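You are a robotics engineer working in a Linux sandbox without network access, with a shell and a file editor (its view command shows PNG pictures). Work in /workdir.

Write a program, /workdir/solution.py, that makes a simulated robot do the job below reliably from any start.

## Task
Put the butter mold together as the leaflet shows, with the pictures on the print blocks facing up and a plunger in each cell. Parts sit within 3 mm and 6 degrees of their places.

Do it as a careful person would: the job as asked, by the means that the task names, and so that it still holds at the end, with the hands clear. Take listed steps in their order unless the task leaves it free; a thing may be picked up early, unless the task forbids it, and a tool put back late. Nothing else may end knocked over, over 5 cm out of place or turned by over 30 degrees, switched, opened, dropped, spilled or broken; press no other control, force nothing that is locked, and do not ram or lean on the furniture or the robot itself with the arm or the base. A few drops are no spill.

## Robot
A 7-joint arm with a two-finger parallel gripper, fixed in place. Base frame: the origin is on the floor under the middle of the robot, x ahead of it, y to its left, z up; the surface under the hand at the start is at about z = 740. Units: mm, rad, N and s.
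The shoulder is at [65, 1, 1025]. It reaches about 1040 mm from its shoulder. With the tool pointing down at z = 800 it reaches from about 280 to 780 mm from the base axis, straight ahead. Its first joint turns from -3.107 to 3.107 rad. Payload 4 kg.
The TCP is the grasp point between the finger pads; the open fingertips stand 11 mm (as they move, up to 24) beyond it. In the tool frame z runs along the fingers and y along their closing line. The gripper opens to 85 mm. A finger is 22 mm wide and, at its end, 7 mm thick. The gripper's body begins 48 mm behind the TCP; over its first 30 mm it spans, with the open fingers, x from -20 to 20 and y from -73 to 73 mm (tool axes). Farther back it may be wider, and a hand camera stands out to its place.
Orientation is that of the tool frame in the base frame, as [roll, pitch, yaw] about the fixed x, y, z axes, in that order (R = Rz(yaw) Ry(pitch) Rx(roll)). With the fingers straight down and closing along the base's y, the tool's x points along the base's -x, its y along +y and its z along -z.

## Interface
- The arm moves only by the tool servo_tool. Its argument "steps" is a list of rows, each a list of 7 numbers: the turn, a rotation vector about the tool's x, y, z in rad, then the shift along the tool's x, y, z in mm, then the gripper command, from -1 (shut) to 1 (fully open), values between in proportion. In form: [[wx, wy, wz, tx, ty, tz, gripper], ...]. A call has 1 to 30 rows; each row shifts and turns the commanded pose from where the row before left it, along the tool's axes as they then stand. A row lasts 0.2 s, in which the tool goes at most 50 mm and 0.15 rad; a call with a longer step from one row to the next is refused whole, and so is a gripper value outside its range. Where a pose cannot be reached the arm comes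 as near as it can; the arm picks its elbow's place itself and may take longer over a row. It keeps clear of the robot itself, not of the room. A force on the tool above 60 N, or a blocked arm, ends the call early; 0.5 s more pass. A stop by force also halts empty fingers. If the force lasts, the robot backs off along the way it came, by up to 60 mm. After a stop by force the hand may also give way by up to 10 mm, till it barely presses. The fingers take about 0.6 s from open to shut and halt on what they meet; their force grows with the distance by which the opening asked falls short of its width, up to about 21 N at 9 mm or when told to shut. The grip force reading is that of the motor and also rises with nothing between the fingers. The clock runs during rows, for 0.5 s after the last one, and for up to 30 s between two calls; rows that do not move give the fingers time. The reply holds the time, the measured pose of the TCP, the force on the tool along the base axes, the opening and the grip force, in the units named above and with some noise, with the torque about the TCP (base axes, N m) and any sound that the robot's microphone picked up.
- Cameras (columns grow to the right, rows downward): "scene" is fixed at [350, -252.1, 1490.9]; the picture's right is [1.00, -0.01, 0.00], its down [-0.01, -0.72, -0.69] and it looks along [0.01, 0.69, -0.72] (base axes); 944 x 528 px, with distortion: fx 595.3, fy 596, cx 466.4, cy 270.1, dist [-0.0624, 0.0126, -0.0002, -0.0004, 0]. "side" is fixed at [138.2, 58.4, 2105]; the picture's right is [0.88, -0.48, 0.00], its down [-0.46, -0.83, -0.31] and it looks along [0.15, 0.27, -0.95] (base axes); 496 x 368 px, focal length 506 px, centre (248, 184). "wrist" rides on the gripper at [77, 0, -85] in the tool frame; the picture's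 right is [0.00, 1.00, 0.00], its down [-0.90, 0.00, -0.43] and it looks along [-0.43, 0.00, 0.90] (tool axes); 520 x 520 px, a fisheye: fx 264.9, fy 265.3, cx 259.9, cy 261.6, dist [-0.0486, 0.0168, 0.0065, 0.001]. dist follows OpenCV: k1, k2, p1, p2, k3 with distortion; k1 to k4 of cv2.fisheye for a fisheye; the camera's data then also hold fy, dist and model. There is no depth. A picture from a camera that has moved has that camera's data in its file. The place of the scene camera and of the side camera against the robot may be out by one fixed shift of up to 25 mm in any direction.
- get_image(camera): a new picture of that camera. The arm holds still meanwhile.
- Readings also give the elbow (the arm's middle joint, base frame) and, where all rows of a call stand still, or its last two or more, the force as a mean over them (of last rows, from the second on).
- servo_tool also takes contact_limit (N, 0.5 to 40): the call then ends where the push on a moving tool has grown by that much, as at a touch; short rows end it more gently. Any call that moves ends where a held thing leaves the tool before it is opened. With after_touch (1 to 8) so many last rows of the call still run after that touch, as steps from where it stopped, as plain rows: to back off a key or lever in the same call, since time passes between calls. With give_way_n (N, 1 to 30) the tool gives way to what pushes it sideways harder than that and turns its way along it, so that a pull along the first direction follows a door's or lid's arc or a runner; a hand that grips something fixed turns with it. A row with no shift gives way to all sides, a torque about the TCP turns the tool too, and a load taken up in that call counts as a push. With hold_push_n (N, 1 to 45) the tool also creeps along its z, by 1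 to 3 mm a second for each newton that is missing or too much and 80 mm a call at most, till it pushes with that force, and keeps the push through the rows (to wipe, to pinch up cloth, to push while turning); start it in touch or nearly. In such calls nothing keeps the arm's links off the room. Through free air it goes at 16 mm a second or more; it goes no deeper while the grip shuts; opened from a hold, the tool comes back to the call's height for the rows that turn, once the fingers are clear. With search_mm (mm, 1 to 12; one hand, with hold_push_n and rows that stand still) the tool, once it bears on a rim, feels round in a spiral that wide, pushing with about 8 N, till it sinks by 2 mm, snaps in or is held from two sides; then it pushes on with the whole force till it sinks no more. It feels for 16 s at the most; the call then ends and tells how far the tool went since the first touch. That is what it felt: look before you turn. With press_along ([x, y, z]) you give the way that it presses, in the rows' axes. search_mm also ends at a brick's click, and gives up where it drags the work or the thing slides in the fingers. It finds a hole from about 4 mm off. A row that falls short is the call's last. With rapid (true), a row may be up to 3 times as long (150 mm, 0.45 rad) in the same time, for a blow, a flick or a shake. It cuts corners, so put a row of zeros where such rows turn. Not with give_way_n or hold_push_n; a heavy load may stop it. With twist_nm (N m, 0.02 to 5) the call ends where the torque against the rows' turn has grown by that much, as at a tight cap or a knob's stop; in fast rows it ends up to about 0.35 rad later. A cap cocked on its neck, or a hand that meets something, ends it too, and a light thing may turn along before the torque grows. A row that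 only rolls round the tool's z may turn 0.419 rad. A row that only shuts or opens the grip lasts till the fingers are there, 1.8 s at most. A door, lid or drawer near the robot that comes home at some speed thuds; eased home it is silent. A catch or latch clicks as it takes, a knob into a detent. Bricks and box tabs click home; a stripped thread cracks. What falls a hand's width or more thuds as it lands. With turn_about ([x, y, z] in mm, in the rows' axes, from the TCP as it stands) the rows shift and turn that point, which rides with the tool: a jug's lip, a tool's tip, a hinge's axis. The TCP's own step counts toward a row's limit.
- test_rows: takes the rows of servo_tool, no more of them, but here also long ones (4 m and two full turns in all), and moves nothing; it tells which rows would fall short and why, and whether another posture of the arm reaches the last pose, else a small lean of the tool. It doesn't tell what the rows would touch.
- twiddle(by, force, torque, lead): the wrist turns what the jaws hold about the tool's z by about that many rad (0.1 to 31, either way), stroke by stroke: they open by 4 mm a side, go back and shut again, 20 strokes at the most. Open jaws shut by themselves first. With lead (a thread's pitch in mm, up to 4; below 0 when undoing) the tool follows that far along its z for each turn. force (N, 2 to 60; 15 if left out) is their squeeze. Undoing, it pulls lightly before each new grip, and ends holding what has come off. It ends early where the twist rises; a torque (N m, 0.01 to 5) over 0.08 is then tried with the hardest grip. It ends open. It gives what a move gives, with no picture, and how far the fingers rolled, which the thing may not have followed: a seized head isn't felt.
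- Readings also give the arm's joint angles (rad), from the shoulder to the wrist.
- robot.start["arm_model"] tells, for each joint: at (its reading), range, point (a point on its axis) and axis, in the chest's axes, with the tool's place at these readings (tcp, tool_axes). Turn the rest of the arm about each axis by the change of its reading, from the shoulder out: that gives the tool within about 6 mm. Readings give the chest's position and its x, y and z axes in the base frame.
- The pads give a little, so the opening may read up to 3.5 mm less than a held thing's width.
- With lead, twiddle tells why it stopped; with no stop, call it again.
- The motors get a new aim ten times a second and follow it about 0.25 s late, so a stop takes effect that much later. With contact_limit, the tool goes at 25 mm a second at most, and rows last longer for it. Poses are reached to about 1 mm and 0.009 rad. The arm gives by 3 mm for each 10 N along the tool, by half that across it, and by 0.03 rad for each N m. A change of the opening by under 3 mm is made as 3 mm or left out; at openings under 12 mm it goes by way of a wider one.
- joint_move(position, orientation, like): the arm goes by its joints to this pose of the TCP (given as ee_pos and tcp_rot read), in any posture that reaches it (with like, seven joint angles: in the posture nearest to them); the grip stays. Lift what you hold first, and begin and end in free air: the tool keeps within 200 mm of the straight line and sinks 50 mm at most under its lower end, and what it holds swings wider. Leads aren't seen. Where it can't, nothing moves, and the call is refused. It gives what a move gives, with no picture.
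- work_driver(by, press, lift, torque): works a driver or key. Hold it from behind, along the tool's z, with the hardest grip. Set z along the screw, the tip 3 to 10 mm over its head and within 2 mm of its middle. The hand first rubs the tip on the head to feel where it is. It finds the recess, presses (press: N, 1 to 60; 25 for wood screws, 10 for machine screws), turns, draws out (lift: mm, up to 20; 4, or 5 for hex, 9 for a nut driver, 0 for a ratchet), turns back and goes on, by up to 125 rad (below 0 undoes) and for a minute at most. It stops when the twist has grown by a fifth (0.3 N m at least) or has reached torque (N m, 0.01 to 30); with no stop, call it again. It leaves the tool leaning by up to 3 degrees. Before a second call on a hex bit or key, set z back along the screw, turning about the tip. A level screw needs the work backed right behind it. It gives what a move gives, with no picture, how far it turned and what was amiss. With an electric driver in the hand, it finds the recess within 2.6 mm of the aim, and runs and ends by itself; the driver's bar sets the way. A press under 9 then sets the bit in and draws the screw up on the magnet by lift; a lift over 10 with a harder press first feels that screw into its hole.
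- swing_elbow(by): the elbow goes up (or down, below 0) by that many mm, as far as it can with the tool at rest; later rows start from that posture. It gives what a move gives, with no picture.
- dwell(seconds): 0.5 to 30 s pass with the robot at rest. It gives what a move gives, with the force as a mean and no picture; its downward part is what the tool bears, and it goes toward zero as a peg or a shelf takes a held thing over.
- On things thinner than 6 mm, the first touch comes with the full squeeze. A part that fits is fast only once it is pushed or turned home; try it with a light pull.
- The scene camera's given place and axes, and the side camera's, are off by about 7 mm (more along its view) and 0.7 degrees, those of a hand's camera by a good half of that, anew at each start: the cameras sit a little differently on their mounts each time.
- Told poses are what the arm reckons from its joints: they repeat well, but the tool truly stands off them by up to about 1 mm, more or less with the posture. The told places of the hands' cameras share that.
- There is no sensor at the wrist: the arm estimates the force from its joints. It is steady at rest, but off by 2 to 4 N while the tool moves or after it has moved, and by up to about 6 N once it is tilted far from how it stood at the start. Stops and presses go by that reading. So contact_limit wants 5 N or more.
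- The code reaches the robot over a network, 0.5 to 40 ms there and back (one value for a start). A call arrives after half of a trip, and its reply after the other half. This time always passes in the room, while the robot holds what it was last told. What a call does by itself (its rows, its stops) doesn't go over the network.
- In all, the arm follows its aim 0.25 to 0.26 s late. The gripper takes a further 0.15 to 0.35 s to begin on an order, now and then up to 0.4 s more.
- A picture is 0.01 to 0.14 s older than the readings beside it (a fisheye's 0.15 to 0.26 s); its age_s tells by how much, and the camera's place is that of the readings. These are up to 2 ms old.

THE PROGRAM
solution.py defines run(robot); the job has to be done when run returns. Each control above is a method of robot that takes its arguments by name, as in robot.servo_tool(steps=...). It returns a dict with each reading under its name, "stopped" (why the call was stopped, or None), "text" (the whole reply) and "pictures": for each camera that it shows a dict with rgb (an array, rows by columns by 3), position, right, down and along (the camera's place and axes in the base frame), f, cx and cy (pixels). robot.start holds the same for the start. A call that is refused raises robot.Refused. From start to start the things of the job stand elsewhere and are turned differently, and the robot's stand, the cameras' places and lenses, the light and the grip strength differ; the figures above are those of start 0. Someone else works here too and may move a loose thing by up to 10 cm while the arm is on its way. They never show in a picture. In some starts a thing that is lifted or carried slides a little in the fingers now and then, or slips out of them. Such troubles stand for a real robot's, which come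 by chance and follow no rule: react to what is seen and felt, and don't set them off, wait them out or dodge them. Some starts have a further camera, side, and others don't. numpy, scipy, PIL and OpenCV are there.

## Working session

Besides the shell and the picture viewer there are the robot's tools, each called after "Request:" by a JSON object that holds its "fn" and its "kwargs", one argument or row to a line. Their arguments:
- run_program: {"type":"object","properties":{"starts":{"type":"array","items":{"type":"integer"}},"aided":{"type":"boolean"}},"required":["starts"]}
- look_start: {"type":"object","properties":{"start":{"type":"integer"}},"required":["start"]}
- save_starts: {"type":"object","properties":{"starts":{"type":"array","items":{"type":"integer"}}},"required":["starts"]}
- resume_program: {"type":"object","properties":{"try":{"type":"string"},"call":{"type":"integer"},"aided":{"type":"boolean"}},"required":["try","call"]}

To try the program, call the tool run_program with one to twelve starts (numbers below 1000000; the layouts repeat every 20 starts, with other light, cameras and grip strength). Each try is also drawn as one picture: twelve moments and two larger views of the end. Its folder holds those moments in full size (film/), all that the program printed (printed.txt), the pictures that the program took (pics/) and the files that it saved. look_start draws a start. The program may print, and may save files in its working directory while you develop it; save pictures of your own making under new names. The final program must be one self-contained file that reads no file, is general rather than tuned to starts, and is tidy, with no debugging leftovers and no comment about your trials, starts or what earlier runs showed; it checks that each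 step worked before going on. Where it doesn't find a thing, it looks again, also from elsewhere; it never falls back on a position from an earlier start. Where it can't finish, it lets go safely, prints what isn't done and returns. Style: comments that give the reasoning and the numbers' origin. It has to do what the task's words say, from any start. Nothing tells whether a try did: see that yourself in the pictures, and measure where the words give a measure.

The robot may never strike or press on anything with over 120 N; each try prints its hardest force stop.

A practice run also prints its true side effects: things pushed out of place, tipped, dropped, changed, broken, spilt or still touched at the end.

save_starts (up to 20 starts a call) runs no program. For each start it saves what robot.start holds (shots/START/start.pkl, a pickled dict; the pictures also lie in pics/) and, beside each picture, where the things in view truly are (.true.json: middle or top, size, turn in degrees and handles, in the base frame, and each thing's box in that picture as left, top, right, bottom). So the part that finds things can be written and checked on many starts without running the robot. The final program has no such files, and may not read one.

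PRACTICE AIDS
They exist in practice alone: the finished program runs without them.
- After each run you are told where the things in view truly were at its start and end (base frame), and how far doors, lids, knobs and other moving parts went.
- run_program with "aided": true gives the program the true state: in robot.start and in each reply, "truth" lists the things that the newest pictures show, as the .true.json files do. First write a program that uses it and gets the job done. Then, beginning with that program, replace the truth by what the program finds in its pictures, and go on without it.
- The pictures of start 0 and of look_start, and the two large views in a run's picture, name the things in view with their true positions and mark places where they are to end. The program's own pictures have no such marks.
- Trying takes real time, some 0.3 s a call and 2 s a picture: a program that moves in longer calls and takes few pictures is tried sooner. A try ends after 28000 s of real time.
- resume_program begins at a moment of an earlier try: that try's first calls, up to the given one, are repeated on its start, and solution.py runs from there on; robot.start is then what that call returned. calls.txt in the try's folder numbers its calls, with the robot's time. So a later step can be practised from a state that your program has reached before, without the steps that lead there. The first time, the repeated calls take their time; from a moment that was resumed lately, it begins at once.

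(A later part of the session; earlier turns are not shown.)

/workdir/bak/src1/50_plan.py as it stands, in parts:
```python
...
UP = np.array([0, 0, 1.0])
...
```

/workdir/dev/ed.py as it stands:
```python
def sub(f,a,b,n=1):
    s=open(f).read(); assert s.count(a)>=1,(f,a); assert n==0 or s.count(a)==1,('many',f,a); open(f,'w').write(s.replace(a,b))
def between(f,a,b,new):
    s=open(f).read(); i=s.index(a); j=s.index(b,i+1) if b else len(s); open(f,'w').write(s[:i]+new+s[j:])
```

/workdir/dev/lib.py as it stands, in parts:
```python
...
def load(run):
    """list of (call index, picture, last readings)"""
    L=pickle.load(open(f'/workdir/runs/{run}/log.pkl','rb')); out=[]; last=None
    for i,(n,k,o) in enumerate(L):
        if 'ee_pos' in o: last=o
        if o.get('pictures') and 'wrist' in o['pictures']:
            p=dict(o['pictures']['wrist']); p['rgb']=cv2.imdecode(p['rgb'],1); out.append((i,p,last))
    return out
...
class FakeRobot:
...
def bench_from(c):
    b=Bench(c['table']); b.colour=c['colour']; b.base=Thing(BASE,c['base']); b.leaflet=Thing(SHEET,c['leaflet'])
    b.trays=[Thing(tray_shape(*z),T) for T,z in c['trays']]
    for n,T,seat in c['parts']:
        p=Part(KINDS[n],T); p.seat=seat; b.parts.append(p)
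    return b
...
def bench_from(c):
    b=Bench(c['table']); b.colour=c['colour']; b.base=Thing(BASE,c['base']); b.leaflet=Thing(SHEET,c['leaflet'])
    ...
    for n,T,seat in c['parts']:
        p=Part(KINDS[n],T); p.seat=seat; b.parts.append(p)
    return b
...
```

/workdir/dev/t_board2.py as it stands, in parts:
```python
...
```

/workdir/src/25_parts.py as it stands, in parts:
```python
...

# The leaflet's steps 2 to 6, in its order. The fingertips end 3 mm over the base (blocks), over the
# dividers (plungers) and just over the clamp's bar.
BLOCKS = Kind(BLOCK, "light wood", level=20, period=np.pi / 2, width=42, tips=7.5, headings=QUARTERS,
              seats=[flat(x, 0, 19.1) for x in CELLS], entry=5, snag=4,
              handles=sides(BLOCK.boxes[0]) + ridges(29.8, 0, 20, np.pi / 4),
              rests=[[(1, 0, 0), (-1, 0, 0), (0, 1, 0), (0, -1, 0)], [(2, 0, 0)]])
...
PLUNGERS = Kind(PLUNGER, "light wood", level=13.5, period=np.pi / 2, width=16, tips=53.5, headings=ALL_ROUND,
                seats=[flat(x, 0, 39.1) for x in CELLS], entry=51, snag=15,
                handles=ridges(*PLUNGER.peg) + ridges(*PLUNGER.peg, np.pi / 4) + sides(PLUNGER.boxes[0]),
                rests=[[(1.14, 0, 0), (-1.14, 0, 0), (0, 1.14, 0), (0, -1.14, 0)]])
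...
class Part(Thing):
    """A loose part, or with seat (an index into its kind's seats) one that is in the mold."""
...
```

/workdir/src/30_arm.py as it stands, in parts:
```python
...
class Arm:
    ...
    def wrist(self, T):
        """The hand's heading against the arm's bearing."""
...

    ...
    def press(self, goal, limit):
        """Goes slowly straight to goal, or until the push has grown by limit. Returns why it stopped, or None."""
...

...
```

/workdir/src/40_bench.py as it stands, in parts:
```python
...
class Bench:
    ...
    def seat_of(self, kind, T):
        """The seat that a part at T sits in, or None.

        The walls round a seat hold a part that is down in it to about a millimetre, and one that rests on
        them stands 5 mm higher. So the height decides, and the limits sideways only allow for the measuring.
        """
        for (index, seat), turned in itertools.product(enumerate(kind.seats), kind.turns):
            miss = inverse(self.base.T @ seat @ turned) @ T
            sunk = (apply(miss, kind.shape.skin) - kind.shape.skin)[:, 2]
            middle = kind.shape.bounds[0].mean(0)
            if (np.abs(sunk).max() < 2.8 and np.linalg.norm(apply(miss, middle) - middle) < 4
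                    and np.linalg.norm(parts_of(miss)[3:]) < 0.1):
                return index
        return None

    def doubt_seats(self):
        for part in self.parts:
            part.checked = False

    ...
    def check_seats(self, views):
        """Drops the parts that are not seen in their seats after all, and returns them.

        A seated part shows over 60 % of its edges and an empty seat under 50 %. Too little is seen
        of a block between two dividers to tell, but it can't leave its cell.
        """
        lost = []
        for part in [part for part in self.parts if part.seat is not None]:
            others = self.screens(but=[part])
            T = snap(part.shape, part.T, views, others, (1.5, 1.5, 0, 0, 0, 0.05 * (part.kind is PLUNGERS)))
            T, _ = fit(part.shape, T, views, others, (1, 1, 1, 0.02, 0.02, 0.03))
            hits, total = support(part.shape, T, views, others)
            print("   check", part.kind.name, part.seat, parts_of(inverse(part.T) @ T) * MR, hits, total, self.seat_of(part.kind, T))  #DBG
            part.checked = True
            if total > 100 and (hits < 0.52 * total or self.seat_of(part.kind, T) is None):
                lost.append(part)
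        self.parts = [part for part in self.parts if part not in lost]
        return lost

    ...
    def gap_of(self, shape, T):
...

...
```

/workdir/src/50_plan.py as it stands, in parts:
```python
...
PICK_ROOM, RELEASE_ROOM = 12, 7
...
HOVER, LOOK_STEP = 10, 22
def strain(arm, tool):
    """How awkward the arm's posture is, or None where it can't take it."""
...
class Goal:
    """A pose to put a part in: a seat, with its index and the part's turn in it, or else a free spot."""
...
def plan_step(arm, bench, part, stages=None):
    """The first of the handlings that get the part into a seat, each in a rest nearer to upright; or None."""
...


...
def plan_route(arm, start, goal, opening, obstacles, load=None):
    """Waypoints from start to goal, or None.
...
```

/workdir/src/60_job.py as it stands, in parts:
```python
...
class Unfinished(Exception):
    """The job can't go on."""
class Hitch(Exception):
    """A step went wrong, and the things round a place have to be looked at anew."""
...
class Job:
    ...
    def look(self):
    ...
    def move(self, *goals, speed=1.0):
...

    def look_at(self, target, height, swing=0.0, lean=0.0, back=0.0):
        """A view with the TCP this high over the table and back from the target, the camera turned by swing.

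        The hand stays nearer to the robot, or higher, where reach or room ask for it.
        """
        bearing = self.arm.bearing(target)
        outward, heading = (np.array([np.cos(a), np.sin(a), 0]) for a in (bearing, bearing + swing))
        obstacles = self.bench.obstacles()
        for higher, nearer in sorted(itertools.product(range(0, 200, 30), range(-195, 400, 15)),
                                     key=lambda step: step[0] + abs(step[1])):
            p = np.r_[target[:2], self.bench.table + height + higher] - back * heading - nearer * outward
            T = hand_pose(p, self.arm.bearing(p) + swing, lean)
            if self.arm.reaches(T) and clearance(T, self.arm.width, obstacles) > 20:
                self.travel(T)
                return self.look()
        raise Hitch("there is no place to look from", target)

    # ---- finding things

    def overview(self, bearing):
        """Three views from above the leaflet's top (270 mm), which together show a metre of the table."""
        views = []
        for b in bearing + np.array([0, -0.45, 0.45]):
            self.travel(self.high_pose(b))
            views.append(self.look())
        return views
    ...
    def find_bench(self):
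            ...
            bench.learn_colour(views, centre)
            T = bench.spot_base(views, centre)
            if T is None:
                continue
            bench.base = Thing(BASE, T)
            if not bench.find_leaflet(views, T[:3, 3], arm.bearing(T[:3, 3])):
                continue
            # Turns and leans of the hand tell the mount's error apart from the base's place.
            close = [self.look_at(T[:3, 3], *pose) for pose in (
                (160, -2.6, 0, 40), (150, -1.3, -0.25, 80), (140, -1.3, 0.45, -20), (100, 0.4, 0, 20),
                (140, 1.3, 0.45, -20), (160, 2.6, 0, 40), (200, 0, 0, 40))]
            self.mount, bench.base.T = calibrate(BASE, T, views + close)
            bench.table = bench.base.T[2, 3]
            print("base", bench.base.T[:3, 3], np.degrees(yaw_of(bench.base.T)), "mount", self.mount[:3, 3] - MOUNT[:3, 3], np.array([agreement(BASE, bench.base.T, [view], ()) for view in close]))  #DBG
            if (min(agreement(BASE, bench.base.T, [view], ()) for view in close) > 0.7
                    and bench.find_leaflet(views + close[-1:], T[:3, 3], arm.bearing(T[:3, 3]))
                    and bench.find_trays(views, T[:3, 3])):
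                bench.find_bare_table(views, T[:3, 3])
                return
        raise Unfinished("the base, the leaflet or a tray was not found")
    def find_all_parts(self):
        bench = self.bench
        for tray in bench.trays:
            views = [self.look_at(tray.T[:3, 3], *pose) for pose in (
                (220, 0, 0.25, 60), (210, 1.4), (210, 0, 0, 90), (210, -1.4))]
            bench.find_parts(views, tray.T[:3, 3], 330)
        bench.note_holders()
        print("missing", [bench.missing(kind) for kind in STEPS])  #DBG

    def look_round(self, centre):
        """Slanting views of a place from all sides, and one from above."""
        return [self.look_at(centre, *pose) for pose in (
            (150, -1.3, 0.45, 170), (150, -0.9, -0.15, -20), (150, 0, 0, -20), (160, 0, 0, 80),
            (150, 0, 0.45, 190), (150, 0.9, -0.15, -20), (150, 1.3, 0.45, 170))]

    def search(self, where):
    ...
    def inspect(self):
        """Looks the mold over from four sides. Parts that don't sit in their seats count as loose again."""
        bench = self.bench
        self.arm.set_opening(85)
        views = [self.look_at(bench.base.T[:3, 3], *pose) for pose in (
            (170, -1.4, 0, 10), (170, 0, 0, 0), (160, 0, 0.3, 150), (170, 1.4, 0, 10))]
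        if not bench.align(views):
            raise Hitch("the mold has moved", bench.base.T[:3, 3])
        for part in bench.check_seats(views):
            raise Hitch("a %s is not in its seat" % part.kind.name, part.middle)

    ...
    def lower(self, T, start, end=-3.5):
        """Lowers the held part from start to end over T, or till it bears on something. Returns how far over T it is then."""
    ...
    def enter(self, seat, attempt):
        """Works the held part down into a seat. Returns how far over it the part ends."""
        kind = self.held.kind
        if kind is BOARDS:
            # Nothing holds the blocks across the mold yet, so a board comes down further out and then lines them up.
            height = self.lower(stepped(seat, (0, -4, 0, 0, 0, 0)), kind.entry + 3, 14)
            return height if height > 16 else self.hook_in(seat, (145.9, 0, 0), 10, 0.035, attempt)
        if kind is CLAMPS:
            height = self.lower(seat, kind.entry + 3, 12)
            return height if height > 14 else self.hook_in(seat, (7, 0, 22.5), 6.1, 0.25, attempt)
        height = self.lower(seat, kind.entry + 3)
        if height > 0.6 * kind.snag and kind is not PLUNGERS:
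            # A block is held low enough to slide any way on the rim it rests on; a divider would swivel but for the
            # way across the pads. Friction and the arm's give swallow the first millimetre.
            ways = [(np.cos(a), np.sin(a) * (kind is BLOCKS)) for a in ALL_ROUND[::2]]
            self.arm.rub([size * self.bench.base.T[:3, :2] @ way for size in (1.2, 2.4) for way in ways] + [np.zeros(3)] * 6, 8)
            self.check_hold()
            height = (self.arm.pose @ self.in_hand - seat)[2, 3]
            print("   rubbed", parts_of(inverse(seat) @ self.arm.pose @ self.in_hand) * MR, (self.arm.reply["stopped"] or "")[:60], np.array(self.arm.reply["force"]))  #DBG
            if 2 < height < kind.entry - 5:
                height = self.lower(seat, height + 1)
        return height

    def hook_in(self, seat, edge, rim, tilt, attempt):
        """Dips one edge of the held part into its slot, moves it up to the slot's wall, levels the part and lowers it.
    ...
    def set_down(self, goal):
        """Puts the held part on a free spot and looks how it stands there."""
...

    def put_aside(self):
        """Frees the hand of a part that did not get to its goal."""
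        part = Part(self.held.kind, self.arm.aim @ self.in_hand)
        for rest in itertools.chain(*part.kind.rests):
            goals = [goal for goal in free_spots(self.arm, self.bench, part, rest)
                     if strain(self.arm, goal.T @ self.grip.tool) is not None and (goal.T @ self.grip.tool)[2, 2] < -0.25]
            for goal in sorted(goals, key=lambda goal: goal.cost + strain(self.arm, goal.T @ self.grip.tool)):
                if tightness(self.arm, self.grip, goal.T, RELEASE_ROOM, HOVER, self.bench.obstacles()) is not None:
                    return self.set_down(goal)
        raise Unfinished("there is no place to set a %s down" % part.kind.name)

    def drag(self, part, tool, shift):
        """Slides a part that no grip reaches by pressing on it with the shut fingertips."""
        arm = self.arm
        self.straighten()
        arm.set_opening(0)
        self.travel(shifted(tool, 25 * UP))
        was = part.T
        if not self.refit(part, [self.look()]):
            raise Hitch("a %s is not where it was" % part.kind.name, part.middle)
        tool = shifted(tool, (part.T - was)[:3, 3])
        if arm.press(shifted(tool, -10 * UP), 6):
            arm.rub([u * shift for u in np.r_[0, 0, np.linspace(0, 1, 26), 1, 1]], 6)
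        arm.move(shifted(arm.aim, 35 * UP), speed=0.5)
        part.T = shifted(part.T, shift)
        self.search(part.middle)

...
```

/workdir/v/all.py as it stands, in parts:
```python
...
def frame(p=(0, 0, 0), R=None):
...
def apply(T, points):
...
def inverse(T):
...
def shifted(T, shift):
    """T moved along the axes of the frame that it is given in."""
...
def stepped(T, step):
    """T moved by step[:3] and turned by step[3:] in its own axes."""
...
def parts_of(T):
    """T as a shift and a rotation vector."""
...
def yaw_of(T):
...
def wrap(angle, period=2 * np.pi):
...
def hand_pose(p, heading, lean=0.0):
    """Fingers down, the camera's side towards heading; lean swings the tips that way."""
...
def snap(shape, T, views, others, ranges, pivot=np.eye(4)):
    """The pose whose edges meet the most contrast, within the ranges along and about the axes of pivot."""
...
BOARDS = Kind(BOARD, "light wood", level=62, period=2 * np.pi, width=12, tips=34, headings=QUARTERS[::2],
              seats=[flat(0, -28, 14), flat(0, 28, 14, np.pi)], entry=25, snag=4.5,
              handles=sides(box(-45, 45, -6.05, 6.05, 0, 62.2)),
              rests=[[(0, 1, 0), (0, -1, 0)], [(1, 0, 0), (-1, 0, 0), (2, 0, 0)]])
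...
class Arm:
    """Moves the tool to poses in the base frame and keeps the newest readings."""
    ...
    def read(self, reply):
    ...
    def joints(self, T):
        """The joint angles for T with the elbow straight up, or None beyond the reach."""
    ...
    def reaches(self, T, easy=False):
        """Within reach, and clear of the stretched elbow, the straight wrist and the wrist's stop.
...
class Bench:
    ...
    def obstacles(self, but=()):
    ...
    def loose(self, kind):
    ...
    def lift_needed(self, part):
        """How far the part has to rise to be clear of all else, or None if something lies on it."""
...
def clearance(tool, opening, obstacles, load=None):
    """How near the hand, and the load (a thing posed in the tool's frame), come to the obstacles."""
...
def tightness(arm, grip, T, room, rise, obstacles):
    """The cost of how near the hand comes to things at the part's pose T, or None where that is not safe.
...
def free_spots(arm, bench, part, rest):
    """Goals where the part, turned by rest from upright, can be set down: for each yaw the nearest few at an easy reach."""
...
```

View /workdir/v/t.png

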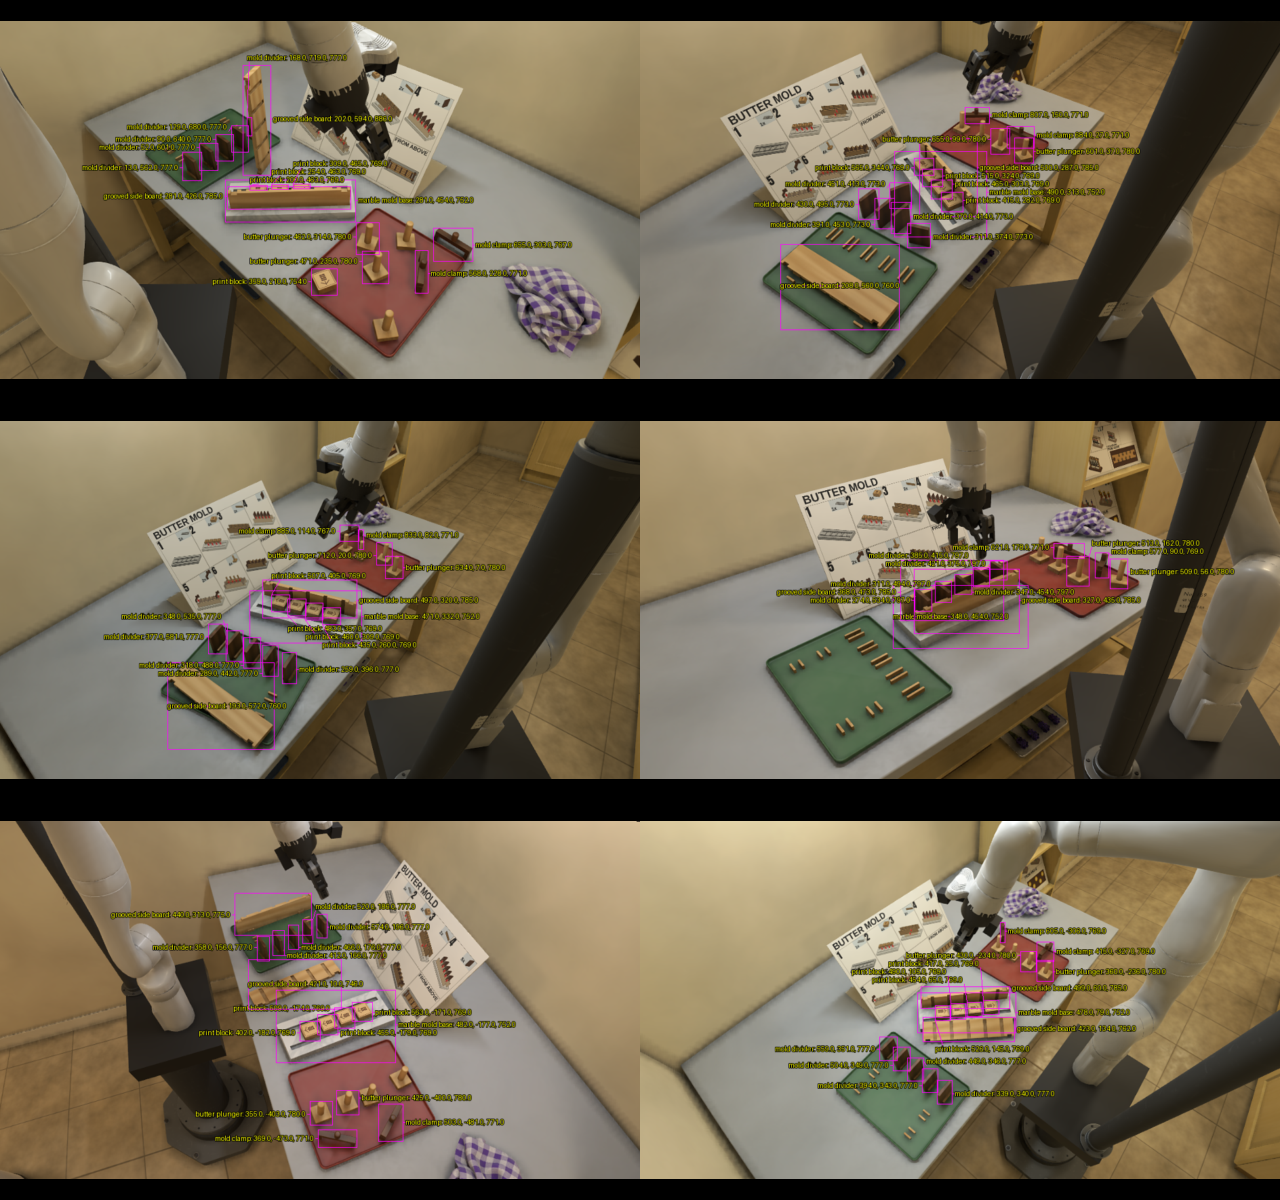

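```bash
cd /workdir; grep -n -A14 "INJECT" runs/038_start0/dbg.txt | cut -c1-200; grep -n "check block" runs/038_start0/dbg.txt | head -16; echo; grep -n "check block\|Hitch\|board to" runs/038_start15/dbg.txt | cut -c1-200; echo; grep -n -A14 "drag" runs/038_start12/dbg.txt | cut -c1-200
```

```text
49:INJECT at row 14
50-Hitch: a board slipped out
51-   at [282.2 426.5 810.1] call 158
52-   base [ 0.1  0.  -0.  -0.  -0.   0.2] 0.67 [1881. 2822.]
53-   fallen board [282.8 421.5 762. ] [ 0.  -0.7  0.8] 0.88 False None
54-   missing [0, 0, 0, 0, 0] call 174
55-   base [-0.2  0.1 -0.  -0.  -0.  -0.7] 0.99 [870. 883.]
56-   check block 0 [ 2.3 -0.4  0.1  2.3  1.5 -2.5] 54 79 0
57-   check block 1 [-0.3 -2.  -0.  -1.  -3.9  0.1] 57 95 1
58-   check block 3 [ 1.6  0.  -0.  -2.2 -7.1  1.3] 57 85 3
59-   check block 2 [ 0.3 -1.3  0.1 -0.7 -1.4  3.7] 27 72 2
60-board to None lean 0.75 t 382.8 call 183 width 12.1 cost 0.17 end lean 0.26
61-   refit [-0.   0.1 -0.2 -2.3  0.3  0.6] 0.89
62-   refit [ 0.  -0.1 -0.3 -1.8 -0.4  0. ] 0.88
63-   offset [-0.3  0.1  0.3 -4.7  0.8 -0.3] width 12.1 21.3 [-1.3, 1.3, -1.1]
41:   check block 0 [ 0.3 -0.3 -0.3  8.6 -0.8  4. ] 249 268 0
42:   check block 1 [ -0.1  -0.1   0.6  -4.  -12.1  -7. ] 249 287 1
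43:   check block 3 [ 0.8  0.4  0.1 -8.8 -0.1 -0.9] 257 279 3
44:   check block 2 [ 0.1  0.6  0.6  0.6 -6.3 -3.9] 261 280 2
56:   check block 0 [ 2.3 -0.4  0.1  2.3  1.5 -2.5] 54 79 0
57:   check block 1 [-0.3 -2.  -0.  -1.  -3.9  0.1] 57 95 1
58:   check block 3 [ 1.6  0.  -0.  -2.2 -7.1  1.3] 57 85 3
59:   check block 2 [ 0.3 -1.3  0.1 -0.7 -1.4  3.7] 27 72 2
133:   check block 0 [ 1.6 -0.3  0.   9.5 -3.6 -6.1] 151 239 0
134:   check block 1 [ 0.1 -2.   0.3 -5.2 -5.  -6.7] 150 260 1
135:   check block 3 [ 1.6  0.2 -0.2 -5.9 -8.1 -5.4] 144 248 3
136:   check block 2 [ 0.3 -1.7  0.3  2.2 -2.6 -4.8] 106 188 2
194:   check block 0 [ 0.8 -0.1 -0.2  8.5  0.1 -5.8] 143 223 0
195:   check block 1 [ 0.  -1.1  0.5 -0.9 -7.8 -2. ] 136 253 1
196:   check block 3 [ 1.8 -0.3 -0.2 -9.3 -5.5  2.2] 144 247 3
197:   check block 2 [ 0.1 -1.7  0.   1.8 -4.5 -2. ] 105 185 2

26:Hitch: a block is not where it was
48:   check block 3 [-0.3  0.  -0.5  2.2 -6.4 -5.8] 251 275 3
49:   check block 2 [ 0.1  0.1  0.6  4.7 -6.7  2. ] 259 273 2
50:   check block 1 [ 0.3  0.9  0.6  3.9  9.8 -2. ] 244 270 1
51:   check block 0 [-0.6  0.4 -0.1  8.3 -3.9 -6. ] 248 272 0
52:board to 0 lean 0.0 t 377.4 call 182 width 12 cost 0.0 end lean 0.0
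57:Hitch: a board slipped out
63:   check block 3 [-0.4 -1.3 -0.1 -1.7  0.4  0.5] 18 44 3
64:   check block 2 [ 0.3 -1.6  0.1  1.2 -1.5  6.4] 23 47 2
65:   check block 1 [ 0.5 -1.7 -0.   1.5  1.3  0.6] 20 41 1
66:   check block 0 [-1.7 -0.   0.   1.3 -1.8  0.8] 19 35 0
67:board to None lean 1.03 t 464.0 call 216 width 12.1 cost 0.17 end lean 0.79
75:board to 0 lean 0.97 t 565.0 call 250 width 12 cost 0.0 end lean 0.6
84:board to 1 lean 0.02 t 624.2 call 275 width 12 cost 0.0 end lean 0.0
128:Hitch: a board does not go in

51:board drag [-49.5 -49.5   0. ] call 155
52-   refit [-0.  -0.  -0.2 -2.1 -1.2  1.4] 0.95
53-Hitch: there is no place to look from
54-   at [420.3  10.4 745.7] call 170
55-Hitch: there is no place to look from
56-   at [420.3  10.4 745.7] call 180
57-Hitch: there is no place to look from
58-   at [420.3  10.4 745.7] call 189
59-Hitch: there is no place to look from
60-   at [420.3  10.4 745.7] call 198
61-Hitch: there is no place to look from
62-   at [420.3  10.4 745.7] call 207
63-Hitch: there is no place to look from
64-   at [420.3  10.4 745.7] call 216
65-Hitch: there is no place to look from
```

```bash
cd /workdir; export OMP_NUM_THREADS=1 OPENBLAS_NUM_THREADS=1; cat >> dev/lib.py <<'E'
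def state_of(run,i=-1):
    c=pickle.load(open(f'/workdir/runs/{run}/states.pkl','rb'))[i]; b=bench_from(c); b.failures=c['failures']
    arm=Arm(FakeRobot(int(run.split('start')[1])%20)); arm.aim=arm.pose=c['aim']; return b,arm,c
E
cat > v/tb.py <<'E'
exec(open('/workdir/dev/lib.py').read())
import time
b,arm,c=state_of('038_start12'); target=c['arg']; print(target,np.linalg.norm((target-arm.shoulder)[:2]))
for height,swing,lean,back in ((150, -1.3, 0.45, 170), (150, -0.9, -0.15, -20), (150, 0, 0, -20), (160, 0, 0, 80),(150, 0, 0.45, 190), (150, 0.9, -0.15, -20), (150, 1.3, 0.45, 170)):
    bearing = arm.bearing(target)
    outward, heading = (np.array([np.cos(a), np.sin(a), 0]) for a in (bearing, bearing + swing))
    n=[0,0]
    for higher, nearer in itertools.product(range(0, 200, 30), range(-195, 400, 15)):
        p = np.r_[target[:2], b.table + height + higher] - back * heading - nearer * outward
        T = hand_pose(p, arm.bearing(p) + swing, lean)
        r=arm.reaches(T); n[0]+=r; n[1]+=r and clearance(T,85,b.obstacles())>20
    print(swing,lean,back,n)
for run in ('038_start6','038_start3'):
    b,arm,c=state_of(run); part=b.loose(BOARDS)[0]; obs=b.obstacles(but=[part])
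    print(run,part.T[:3,3],part.T[2,:3],'r',np.linalg.norm((part.middle-arm.shoulder)[:2]),'vs radial %.0f'%np.degrees(wrap(yaw_of(part.T)-arm.bearing(part.middle),np.pi)),b.lift_needed(part))
    for a in BOARDS.approaches:
        T=part.T@a.tool
        if T[2,2]<-0.25:
            g=next((g for g in a.grips if g.fits and clearance(part.T@g.tool,g.width+12,obs)>1.2),None)
            if g: print(round(a.width),'lean %.2f'%np.arcsin(T[2,0]),arm.reaches(part.T@g.tool),arm.joints(part.T@g.tool),round(g.cost,2),tightness(arm,g,part.T,12,20,obs))
    print([len(free_spots(arm,b,part,r)) for st in BOARDS.rests for r in st])
E
timeout 500 python3 v/tb.py
```

```text
[420.31  10.35 745.68] 360.34741308138655
-1.3 0.45 170 [160, 160]
-0.9 -0.15 -20 [168, 168]
0 0 -20 [161, 161]
0 0 80 [112, 112]
0 0.45 190 [0, 0]
0.9 -0.15 -20 [168, 168]
1.3 0.45 170 [160, 160]
038_start6 [215.2  550.73 760.26] [ 0. -1.  0.] r 586.781282533959 vs radial -30 20
62 lean 0.00 True [ 1.34  0.94  0.    1.3  -0.    0.9  -0.52] 0.0 None
62 lean 0.26 True [ 1.42  0.83  0.    1.6   0.3   0.51 -0.85] 0.0 None
62 lean 0.53 False [ 1.52  0.81  0.    1.84  1.36  0.33 -1.97] 0.01 None
62 lean 0.79 False [ 1.62  0.88  0.    1.99  2.1   0.62 -2.81] 0.02 None
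62 lean 1.05 False [ 1.72  1.02  0.    2.08  2.23  1.02 -3.1 ] 0.32 None
62 lean -0.78 False None 0.23 None
62 lean -0.52 False [ 1.23  1.45  0.    0.23 -0.21  1.94 -0.44] 0.01 None
62 lean -0.26 True [ 1.28  1.11  0.    0.92 -0.12  1.35 -0.41] 0.0 None
62 lean -0.00 True [ 1.34  0.94  0.    1.3  -0.    0.9   2.63] 0.0 None
62 lean 0.26 True [ 1.28  1.11  0.    0.92 -0.12  1.35  2.73] 0.0 None
62 lean 0.52 False [ 1.23  1.46  0.    0.21 -0.22  1.95  2.7 ] 0.03 None
62 lean 0.78 False None 0.02 None
62 lean 1.05 False None 0.32 None
62 lean -0.79 False [1.68 0.87 0.   2.07 2.1  0.67 0.24] 0.18 None
62 lean -0.53 False [1.52 0.81 0.   1.84 1.36 0.33 1.18] 0.01 None
62 lean -0.26 True [1.42 0.83 0.   1.6  0.3  0.51 2.3 ] 0.0 None
[7, 64, 64, 4, 2, 6]
038_start3 [231.26 540.82 758.21] [ 0.   -1.    0.01] r 579.3573711977808 vs radial -24 20
62 lean 0.00 True [ 1.31  0.92  0.    1.34 -0.01  0.87 -0.41] 0.0 0.0
62 lean 0.26 True [ 1.38  0.82  0.    1.65  0.27  0.45 -0.72] 0.0 0.0
62 lean 0.53 False [ 1.46  0.81  0.    1.89  1.63  0.27 -2.15] 0.0 None
62 lean 0.79 False [ 1.55  0.88  0.    2.07  2.34  0.65 -2.97] 0.01 None
62 lean 1.05 False [1.64 1.03 0.   2.16 2.41 1.08 3.1 ] 0.32 None
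62 lean -0.78 False None 0.24 None
62 lean -0.52 False [ 1.22  1.41  0.    0.35 -0.18  1.87 -0.34] 0.0 None
62 lean -0.26 True [ 1.26  1.1   0.    0.96 -0.11  1.32 -0.33] 0.0 0.0
62 lean -0.00 True [ 1.31  0.92  0.    1.34 -0.01  0.87  2.73] 0.0 0.0
62 lean 0.26 True [ 1.26  1.1   0.    0.96 -0.11  1.32  2.81] 0.0 0.0
62 lean 0.52 False [ 1.22  1.41  0.    0.35 -0.18  1.87  2.8 ] 0.0 None
62 lean 0.78 False None 0.01 None
62 lean 1.04 False None 0.32 None
62 lean -0.79 False [1.61 0.86 0.   2.15 2.34 0.7  0.11] 0.16 None
62 lean -0.53 False [1.46 0.81 0.   1.89 1.63 0.27 0.99] 0.0 None
62 lean -0.26 True [1.38 0.82 0.   1.65 0.27 0.45 2.42] 0.0 0.0
[0, 64, 64, 0, 0, 0]
```

```bash
cd /workdir; export OMP_NUM_THREADS=1 OPENBLAS_NUM_THREADS=1; cp -r src bak/src7; cat > v/e.py <<'E'
exec(open('/workdir/dev/ed.py').read())
A,B,P,J,K='src/30_arm.py','src/40_bench.py','src/50_plan.py','src/60_job.py','src/25_parts.py'
between(A,'    def reaches(self, T, easy=False):','    def wrist(self, T):','''    def reaches(self, T, easy=False):
        """Within reach, and clear of the stretched elbow, the straight wrist and the wrist's stop.

        The forearm rolls far only under a well bent wrist, where it needn't roll fast. The wrist also
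        keeps away from the first joint's axis, near which the shoulder can flip over.
        easy allows a little more, for poses that the arm only passes.
        """
        q, more = self.joints(T), 0.08 * easy
        return (q is not None and 0.45 - more < q[3] < 2.4 and 0.2 - more < q[5] < 1.95
                and abs(q[4]) < np.clip(0.7 + 1.5 * q[5], 1.3, 2.0) + more and abs(q[6]) < 2.85 + more
                and np.linalg.norm((T[:3, 3] - self.hand * T[:3, 2] - self.shoulder)[:2]) > 240 * (1 - more))

''')
E
python3 v/e.py; cat > v/tb.py <<'E'
exec(open('/workdir/dev/t_board2.py').read().split('for s in')[0])
for run,i in [(a.split(':')[0],int(a.split(':')[1])) for a in sys.argv[1:]]:
    b,arm,c=state_of(run,i); part=b.loose(BOARDS)[0 if len(b.loose(BOARDS))==1 else -1]; t=time.time()
    print(run,c['what'],part.T[:3,3],part.T[2,:3]); plan=plan_step(arm,b,part); print(bool(plan),round(time.time()-t))
    if plan: print(arm.joints(part.T@plan[1].tool),arm.joints(plan[2].T@plan[1].tool))
E
python3 - <<'E'
import pickle
for r in ('3','6','12'): print(r,[(c['what'][0],c['call']) for c in pickle.load(open(f'/workdir/runs/038_start{r}/states.pkl','rb'))][:22])
E
LOUD=1 timeout 500 python3 v/tb.py 038_start6:-1 038_start3:-1 
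```

```text
3 [('a', 39), ('a', 57), ('a', 76), ('a', 94), ('i', 114), ('a', 123), ('s', 133), ('i', 205), ('a', 214), ('s', 218), ('a', 321), ('s', 343), ('a', 402), ('s', 420), ('a', 436), ('s', 454), ('a', 469), ('s', 487), ('a', 503), ('s', 520), ('a', 536), ('s', 553)]
6 [('a', 39), ('a', 56), ('a', 74), ('a', 91), ('i', 108), ('a', 117), ('a', 139), ('s', 149), ('i', 164), ('a', 173)]
12 [('a', 39), ('a', 56), ('a', 75), ('a', 92), ('i', 110), ('a', 119), ('s', 130), ('i', 145), ('a', 154), ('s', 160), ('s', 170), ('s', 180), ('s', 189), ('s', 198), ('s', 207), ('s', 216), ('s', 226), ('s', 236), ('s', 246), ('s', 256), ('s', 266), ('s', 276)]
038_start6 advance [215.2  550.73 760.26] [ 0. -1.  0.]
     routes True w 62 from [ 0. -1.  0.] to [-1.  0.  0.] [199. 524. 890.] None 0.6s
     routes True w 62 from [ 0. -1.  0.] to [1. 0. 0.] [223. 582. 890.] None 0.6s
     routes True w 62 from [ 0. -1.  0.] to [-1.  0.  0.] [211. 584. 890.] None 1.2s
     routes True w 62 from [ 0. -1.  0.] to [1. 0. 0.] [239. 464. 890.] None 0.5s
     routes True w 62 from [ 0. -1.  0.] to [-1.  0.  0.] [522. 161. 886.] None 1.4s
     routes True w 62 from [ 0. -1.  0.] to [1. 0. 0.] [579. 185. 886.] None 1.7s
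     routes True w 62 from [ 0. -1.  0.] to [1. 0. 0.] [522. 161. 886.] None 2.6s
     routes True w 62 from [ 0. -1.  0.] to [-1.  0.  0.] [579. 185. 886.] None 2.2s
     routes True w 62 from [ 0. -1.  0.] to [ 0. -1.  0.] [613. 191. 746.] None 1.1s
     routes True w 62 from [ 0. -1.  0.] to [1. 0. 0.] [579. 185. 886.] None 0.6s
     routes True w 62 from [ 0. -1.  0.] to [-1.  0.  0.] [522. 161. 886.] None 0.9s
     routes True w 62 from [ 0. -1.  0.] to [1. 0. 0.] [522. 161. 886.] None 1.2s
     routes True w 62 from [ 0. -1.  0.] to [-1.  0.  0.] [579. 185. 886.] None 0.6s
     routes True w 62 from [ 0. -1.  0.] to [-1.  0.  0.] [522. 185. 886.] None 0.6s
     routes True w 62 from [ 0. -1.  0.] to [1. 0. 0.] [579. 161. 886.] None 0.4s
     routes True w 12 from [1. 0. 0.] to [0. 0. 1.] [446. 345. 754.] 1 2.0s
True 54
[ 1.34  0.93  0.    1.3  -0.    0.91 -0.52] [ 0.38  0.92  0.    1.37 -0.    0.85  0.4 ]
038_start3 advance [231.26 540.82 758.21] [ 0.   -1.    0.01]
     routes True w 62 from [ 0. -1.  0.] to [-1.  0.  0.] [178. 545. 889.] None 0.5s
     routes True w 62 from [ 0. -1.  0.] to [1. 0. 0.] [202. 602. 889.] None 0.5s
     routes True w 62 from [ 0. -1.  0.] to [1. 0. 0.] [190. 542. 889.] None 0.4s
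     routes True w 62 from [ 0. -1.  0.] to [-1.  0.  0.] [190. 604. 889.] None 1.0s
     routes True w 62 from [ 0. -1.  0.] to [-1.  0.  0.] [559. 225. 885.] None 3.3s
     routes True w 62 from [ 0. -1.  0.] to [-1.  0.  0.] [502. 201. 885.] None 2.5s
     routes True w 62 from [ 0. -1.  0.] to [1. 0. 0.] [502. 201. 885.] None 2.5s
     routes True w 62 from [ 0. -1.  0.] to [1. 0. 0.] [559. 225. 885.] None 1.9s
False 30
```

```bash
cd /workdir; export OMP_NUM_THREADS=1 OPENBLAS_NUM_THREADS=1; sed -i 's/np.clip(0.7 + 1.5 \* q\[5\], 1.3, 2.0)/np.clip(0.5 + 2.5 * q[5], 1.3, 2.6)/' src/30_arm.py; LOUD=1 timeout 500 python3 v/tb.py 038_start6:-1 038_start3:-1 038_start3:12 038_start12:8
```

```text
038_start6 advance [215.2  550.73 760.26] [ 0. -1.  0.]
     routes True w 62 from [ 0. -1.  0.] to [-1.  0.  0.] [199. 524. 890.] None 0.3s
     routes True w 62 from [ 0. -1.  0.] to [1. 0. 0.] [223. 582. 890.] None 0.4s
     routes True w 62 from [ 0. -1.  0.] to [-1.  0.  0.] [211. 584. 890.] None 0.8s
     routes True w 62 from [ 0. -1.  0.] to [1. 0. 0.] [239. 464. 890.] None 0.3s
     routes True w 62 from [ 0. -1.  0.] to [-1.  0.  0.] [522. 161. 886.] None 1.0s
     routes True w 62 from [ 0. -1.  0.] to [1. 0. 0.] [579. 185. 886.] None 1.2s
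     routes True w 62 from [ 0. -1.  0.] to [1. 0. 0.] [522. 161. 886.] None 1.7s
     routes True w 62 from [ 0. -1.  0.] to [-1.  0.  0.] [579. 185. 886.] None 1.6s
     routes True w 62 from [ 0. -1.  0.] to [ 0. -1.  0.] [613. 191. 746.] None 1.0s
     routes True w 62 from [ 0. -1.  0.] to [1. 0. 0.] [579. 185. 886.] None 0.6s
     routes True w 62 from [ 0. -1.  0.] to [-1.  0.  0.] [522. 161. 886.] None 0.7s
     routes True w 62 from [ 0. -1.  0.] to [1. 0. 0.] [522. 161. 886.] None 0.9s
     routes True w 62 from [ 0. -1.  0.] to [-1.  0.  0.] [579. 185. 886.] None 0.4s
     routes True w 62 from [ 0. -1.  0.] to [-1.  0.  0.] [522. 185. 886.] None 0.4s
     routes True w 62 from [ 0. -1.  0.] to [1. 0. 0.] [579. 161. 886.] None 0.3s
     routes True w 12 from [1. 0. 0.] to [0. 0. 1.] [446. 345. 754.] 1 1.4s
True 40
[ 1.34  0.93  0.    1.3  -0.    0.91 -0.52] [ 0.38  0.92  0.    1.37 -0.    0.85  0.4 ]
038_start3 advance [231.26 540.82 758.21] [ 0.   -1.    0.01]
     routes True w 62 from [ 0. -1.  0.] to [-1.  0.  0.] [178. 545. 889.] None 0.3s
     routes True w 62 from [ 0. -1.  0.] to [1. 0. 0.] [202. 602. 889.] None 0.4s
     routes True w 62 from [ 0. -1.  0.] to [1. 0. 0.] [190. 542. 889.] None 0.3s
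     routes True w 62 from [ 0. -1.  0.] to [-1.  0.  0.] [190. 604. 889.] None 0.7s
     routes True w 62 from [ 0. -1.  0.] to [-1.  0.  0.] [559. 225. 885.] None 2.5s
     routes True w 62 from [ 0. -1.  0.] to [-1.  0.  0.] [502. 201. 885.] None 1.8s
     routes True w 62 from [ 0. -1.  0.] to [1. 0. 0.] [502. 201. 885.] None 1.8s
     routes True w 62 from [ 0. -1.  0.] to [1. 0. 0.] [559. 225. 885.] None 1.4s
False 22
038_start3 advance [232.06 541.25 759.21] [-0.   -1.    0.01]
     routes True w 62 from [-0. -1.  0.] to [-1.  0.  0.] [348. 391. 885.] None 0.6s
     routes True w 62 from [-0. -1.  0.] to [1. 0. 0.] [202. 602. 889.] None 1.0s
     routes True w 62 from [-0. -1.  0.] to [1. 0. 0.] [190. 542. 889.] None 0.3s
     routes True w 62 from [-0. -1.  0.] to [-1.  0.  0.] [190. 604. 889.] None 0.8s
     routes True w 62 from [-0. -1.  0.] to [1. 0. 0.] [459. 465. 885.] None 0.6s
     routes True w 12 from [1. 0. 0.] to [-0. -0.  1.] [479. 339. 753.] 1 1.0s
True 15
[ 1.26  1.11  0.    0.94 -0.11  1.33 -0.33] [ 0.33  1.03  0.    1.59 -1.39  1.37  2.61]
038_start12 advance [464.85  90.34 745.38] [-0.    1.    0.01]
     routes True w 62 from [-0.  1.  0.] to [1. 0. 0.] [594.  63. 885.] None 1.0s
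     routes True w 62 from [-0.  1.  0.] to [1. 0. 0.] [531.  63. 885.] None 0.7s
     routes True w 62 from [-0.  1.  0.] to [1. 0. 0.] [584.  85. 885.] None 2.2s
     routes True w 12 from [1. 0. 0.] to [-0. -0.  1.] [ 484. -205.  754.] 0 0.8s
True 11
[0.15 1.25 0.   0.91 0.01 1.77 0.  ] [ 0.61  0.55  0.    1.96  1.14  0.87 -2.27]
```

```bash
cd /workdir; cat > v/e.py <<'E'
exec(open('/workdir/dev/ed.py').read())
A,B,P,J,K='src/30_arm.py','src/40_bench.py','src/50_plan.py','src/60_job.py','src/25_parts.py'
sub(K,'''# The leaflet's steps 2 to 6''','''# Until the boards are in, a knock can slide a block across the mold as far as the base's rim.
BLOCK_PLAY = 13.5

# The leaflet's steps 2 to 6''')
between(B,'        for (index, seat), turned in itertools.product(enumerate(kind.seats), kind.turns):','    def doubt_seats','''        middle, limits = kind.shape.bounds[0].mean(0), (4, 4 + BLOCK_PLAY * (kind is BLOCKS), 4)
        for (index, seat), turned in itertools.product(enumerate(kind.seats), kind.turns):
            miss = inverse(self.base.T @ seat @ turned) @ T
            sunk = (apply(miss, kind.shape.skin) - kind.shape.skin)[:, 2]
            aside = apply(turned, apply(miss, middle) - middle)
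            if np.abs(sunk).max() < 2.8 and (np.abs(aside) < limits).all() and np.linalg.norm(parts_of(miss)[3:]) < 0.1:
                return index
        return None

''')
sub(B,'''            T = snap(part.shape, part.T, views, others, (1.5, 1.5, 0, 0, 0, 0.05 * (part.kind is PLUNGERS)))
''','''            ranges = (1.5, BLOCK_PLAY if part.kind is BLOCKS else 1.5, 0, 0, 0, 0.05 * (part.kind is PLUNGERS))
            T = snap(part.shape, part.T, views, others, ranges, frame(R=(inverse(part.T) @ self.base.T)[:3, :3]))
''')
between(J,'    def look_at(self, target','    # ---- finding things','''    def viewpoint(self, target, height, swing=0.0, lean=0.0, back=0.0):
        """A pose with the TCP this high over the table and back from the target, the camera turned by swing; or None.

        The hand stays nearer to the robot, or higher, where reach or room ask for it.
        """
        bearing = self.arm.bearing(target)
        outward, heading = (np.array([np.cos(a), np.sin(a), 0]) for a in (bearing, bearing + swing))
        obstacles = self.bench.obstacles()
        for higher, nearer in sorted(itertools.product(range(0, 200, 30), range(-195, 400, 15)),
                                     key=lambda step: step[0] + abs(step[1])):
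            p = np.r_[target[:2], self.bench.table + height + higher] - back * heading - nearer * outward
            T = hand_pose(p, self.arm.bearing(p) + swing, lean)
            if self.arm.reaches(T) and clearance(T, self.arm.width, obstacles) > 20:
                return T
        return None

    def look_at(self, target, *viewpoints):
        """Views of the target from those of the viewpoints that there is a safe way to."""
        arm, views = self.arm, []
        for viewpoint in viewpoints:
            T = self.viewpoint(target, *viewpoint)
            route = T is not None and plan_route(arm, arm.aim, T, arm.width, self.bench.obstacles())
            if route:
                self.move(*route)
                views.append(self.look())
        if len(views) < len(viewpoints) / 2:
            raise Hitch("there is no place to look from", target)
        return views

''')
sub(J,'''            close = [self.look_at(T[:3, 3], *pose) for pose in (
                (160, -2.6, 0, 40), (150, -1.3, -0.25, 80), (140, -1.3, 0.45, -20), (100, 0.4, 0, 20),
                (140, 1.3, 0.45, -20), (160, 2.6, 0, 40), (200, 0, 0, 40))]
''','''            close = self.look_at(T[:3, 3], (160, -2.6, 0, 40), (150, -1.3, -0.25, 80), (140, -1.3, 0.45, -20),
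                                 (100, 0.4, 0, 20), (140, 1.3, 0.45, -20), (160, 2.6, 0, 40), (200, 0, 0, 40))
''')
sub(J,'''            views = [self.look_at(tray.T[:3, 3], *pose) for pose in (
                (220, 0, 0.25, 60), (210, 1.4), (210, 0, 0, 90), (210, -1.4))]
''','''            views = self.look_at(tray.T[:3, 3], (220, 0, 0.25, 60), (210, 1.4), (210, 0, 0, 90), (210, -1.4))
''')
sub(J,'''        return [self.look_at(centre, *pose) for pose in (
            (150, -1.3, 0.45, 170), (150, -0.9, -0.15, -20), (150, 0, 0, -20), (160, 0, 0, 80),
            (150, 0, 0.45, 190), (150, 0.9, -0.15, -20), (150, 1.3, 0.45, 170))]
''','''        return self.look_at(centre, (150, -1.3, 0.45, 170), (150, -0.9, -0.15, -20), (150, 0, 0, -20), (160, 0, 0, 80),
                            (150, 0, 0.45, 190), (150, 0.9, -0.15, -20), (150, 1.3, 0.45, 170))
''')
sub(J,'''        views = [self.look_at(bench.base.T[:3, 3], *pose) for pose in (
            (170, -1.4, 0, 10), (170, 0, 0, 0), (160, 0, 0.3, 150), (170, 1.4, 0, 10))]
''','''        views = self.look_at(bench.base.T[:3, 3], (170, -1.4, 0, 10), (170, 0), (160, 0, 0.3, 150), (170, 1.4, 0, 10))
''')
sub(J,'''            height = self.lower(stepped(seat, (0, -4, 0, 0, 0, 0)), kind.entry + 3, 14)
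            return height if height > 16 else self.hook_in(seat, (145.9, 0, 0), 10, 0.035, attempt)
''','''            height = self.lower(stepped(seat, (0, -BLOCK_PLAY - 1 if attempt else -4, 0, 0, 0, 0)), kind.entry + 3, 14)
            if height > 16:
                return height
            self.arm.press(shifted(seat @ inverse(self.in_hand), 14 * UP), 8)
            return self.hook_in(seat, (145.9, 0, 0), 10, 0.035, attempt)
''')
between(J,'    def put_aside(self):','    def drag(','''    def put_aside(self):
        """Frees the hand of a part that did not get to its goal: where it stood before, or else on a free spot."""
        arm, bench, grip = self.arm, self.bench, self.grip
        part = Part(self.held.kind, arm.aim @ self.in_hand)
        before = [Goal(self.held.T)] if self.held.level and bench.gap_of(part.shape, self.held.T) > -2 else []
        spots = (free_spots(arm, bench, part, rest) for rest in itertools.chain(*part.kind.rests))
        for goals in itertools.chain([before], spots):
            goals = [goal for goal in goals if arm.reaches(goal.T @ grip.tool) and (goal.T @ grip.tool)[2, 2] < -0.25]
            for goal in sorted(goals, key=lambda goal: goal.cost + strain(arm, goal.T @ grip.tool)):
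                if tightness(arm, grip, goal.T, RELEASE_ROOM, HOVER, bench.obstacles()) is not None:
                    return self.set_down(goal)
        raise Unfinished("there is no place to set a %s down" % part.kind.name)

''')
E
python3 v/e.py; cat dev/t_check.py dev/t_check2.py
```

```text
exec(open('/workdir/dev/lib.py').read())
import io,contextlib
rows=[]
for run in sys.argv[1:]:
    St=pickle.load(open(f'/workdir/runs/{run}/states.pkl','rb')); V=None
    for c in St:
        if c['what']!='inspect': continue
        V=V or views_of(run,c['mount']); idx=[i for i in sorted(V) if i>c['call']][:4]; views=[V[i] for i in idx]
        b=bench_from(c)
        with contextlib.redirect_stdout(io.StringIO()): b.align(views)
        for part in [p for p in b.parts if p.seat is not None]:
            others=b.screens(but=[part])
            T = snap(part.shape, part.T, views, others, (1.5, 1.5, 0, 0, 0, 0.05 * (part.kind is PLUNGERS)))
            T, _ = fit(part.shape, T, views, others, (1, 1, 1, 0.02, 0.02, 0.03))
            h,t=support(part.shape,T,views,others)
            S_,_=fit(part.shape,part.T,views,others,(0.15,0.15,0.15,0.003,0.003,0.01))
            h2,t2=support(part.shape,S_,views,others)
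            d=parts_of(inverse(part.T)@T)
            adv=sum(advantage(part.shape,T,S_,v,others) for v in views)
            if np.linalg.norm(d[:3])>1.5 or (t2>60 and h2<0.62*t2): print(run,c['call'],part.kind.name,part.seat,d*MR,h,t,'seat',parts_of(inverse(part.T)@S_)[:3],h2,t2,'adv',round(adv,1))
# how the seat check scores an empty seat
exec(open('/workdir/dev/lib.py').read())
import io,contextlib,collections
D=collections.defaultdict(list)
for run in sys.argv[1:]:
    St=pickle.load(open(f'/workdir/runs/{run}/states.pkl','rb')); V=None
    for c in St:
        if c['what']!='inspect': continue
        V=V or views_of(run,c['mount']); idx=[i for i in sorted(V) if i>c['call']][:4]; views=[V[i] for i in idx]
        b=bench_from(c)
        with contextlib.redirect_stdout(io.StringIO()): b.align(views)
        kind=next((k for k in STEPS if b.free_seats(k)),None)
        todo=[(kind,views,b)] if kind else []
        if kind is BOARDS:
            b2=bench_from(c); b2.parts=[p for p in b2.parts if p.seat is None]
            todo.append((BLOCKS,[V[i] for i in sorted(V)[3:10][::2]],b2))
        for kind,views,b in todo:
          for i in b.free_seats(kind):
            others=b.screens(); T0=b.seat_pose(kind,i)
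            T = snap(kind.shape, T0, views, others, (1.5, 1.5, 0, 0, 0, 0.05 * (kind is PLUNGERS)))
            T, _ = fit(kind.shape, T, views, others, (1, 1, 1, 0.02, 0.02, 0.03))
            h,t=support(kind.shape,T,views,others); D[kind.name].append((h,t,h/max(t,1),0.55*t-20-h))
for k,a in D.items():
    a=np.array(a); print(k,len(a)); print(np.quantile(a,[0,0.1,0.5,0.9,1],axis=0))
```

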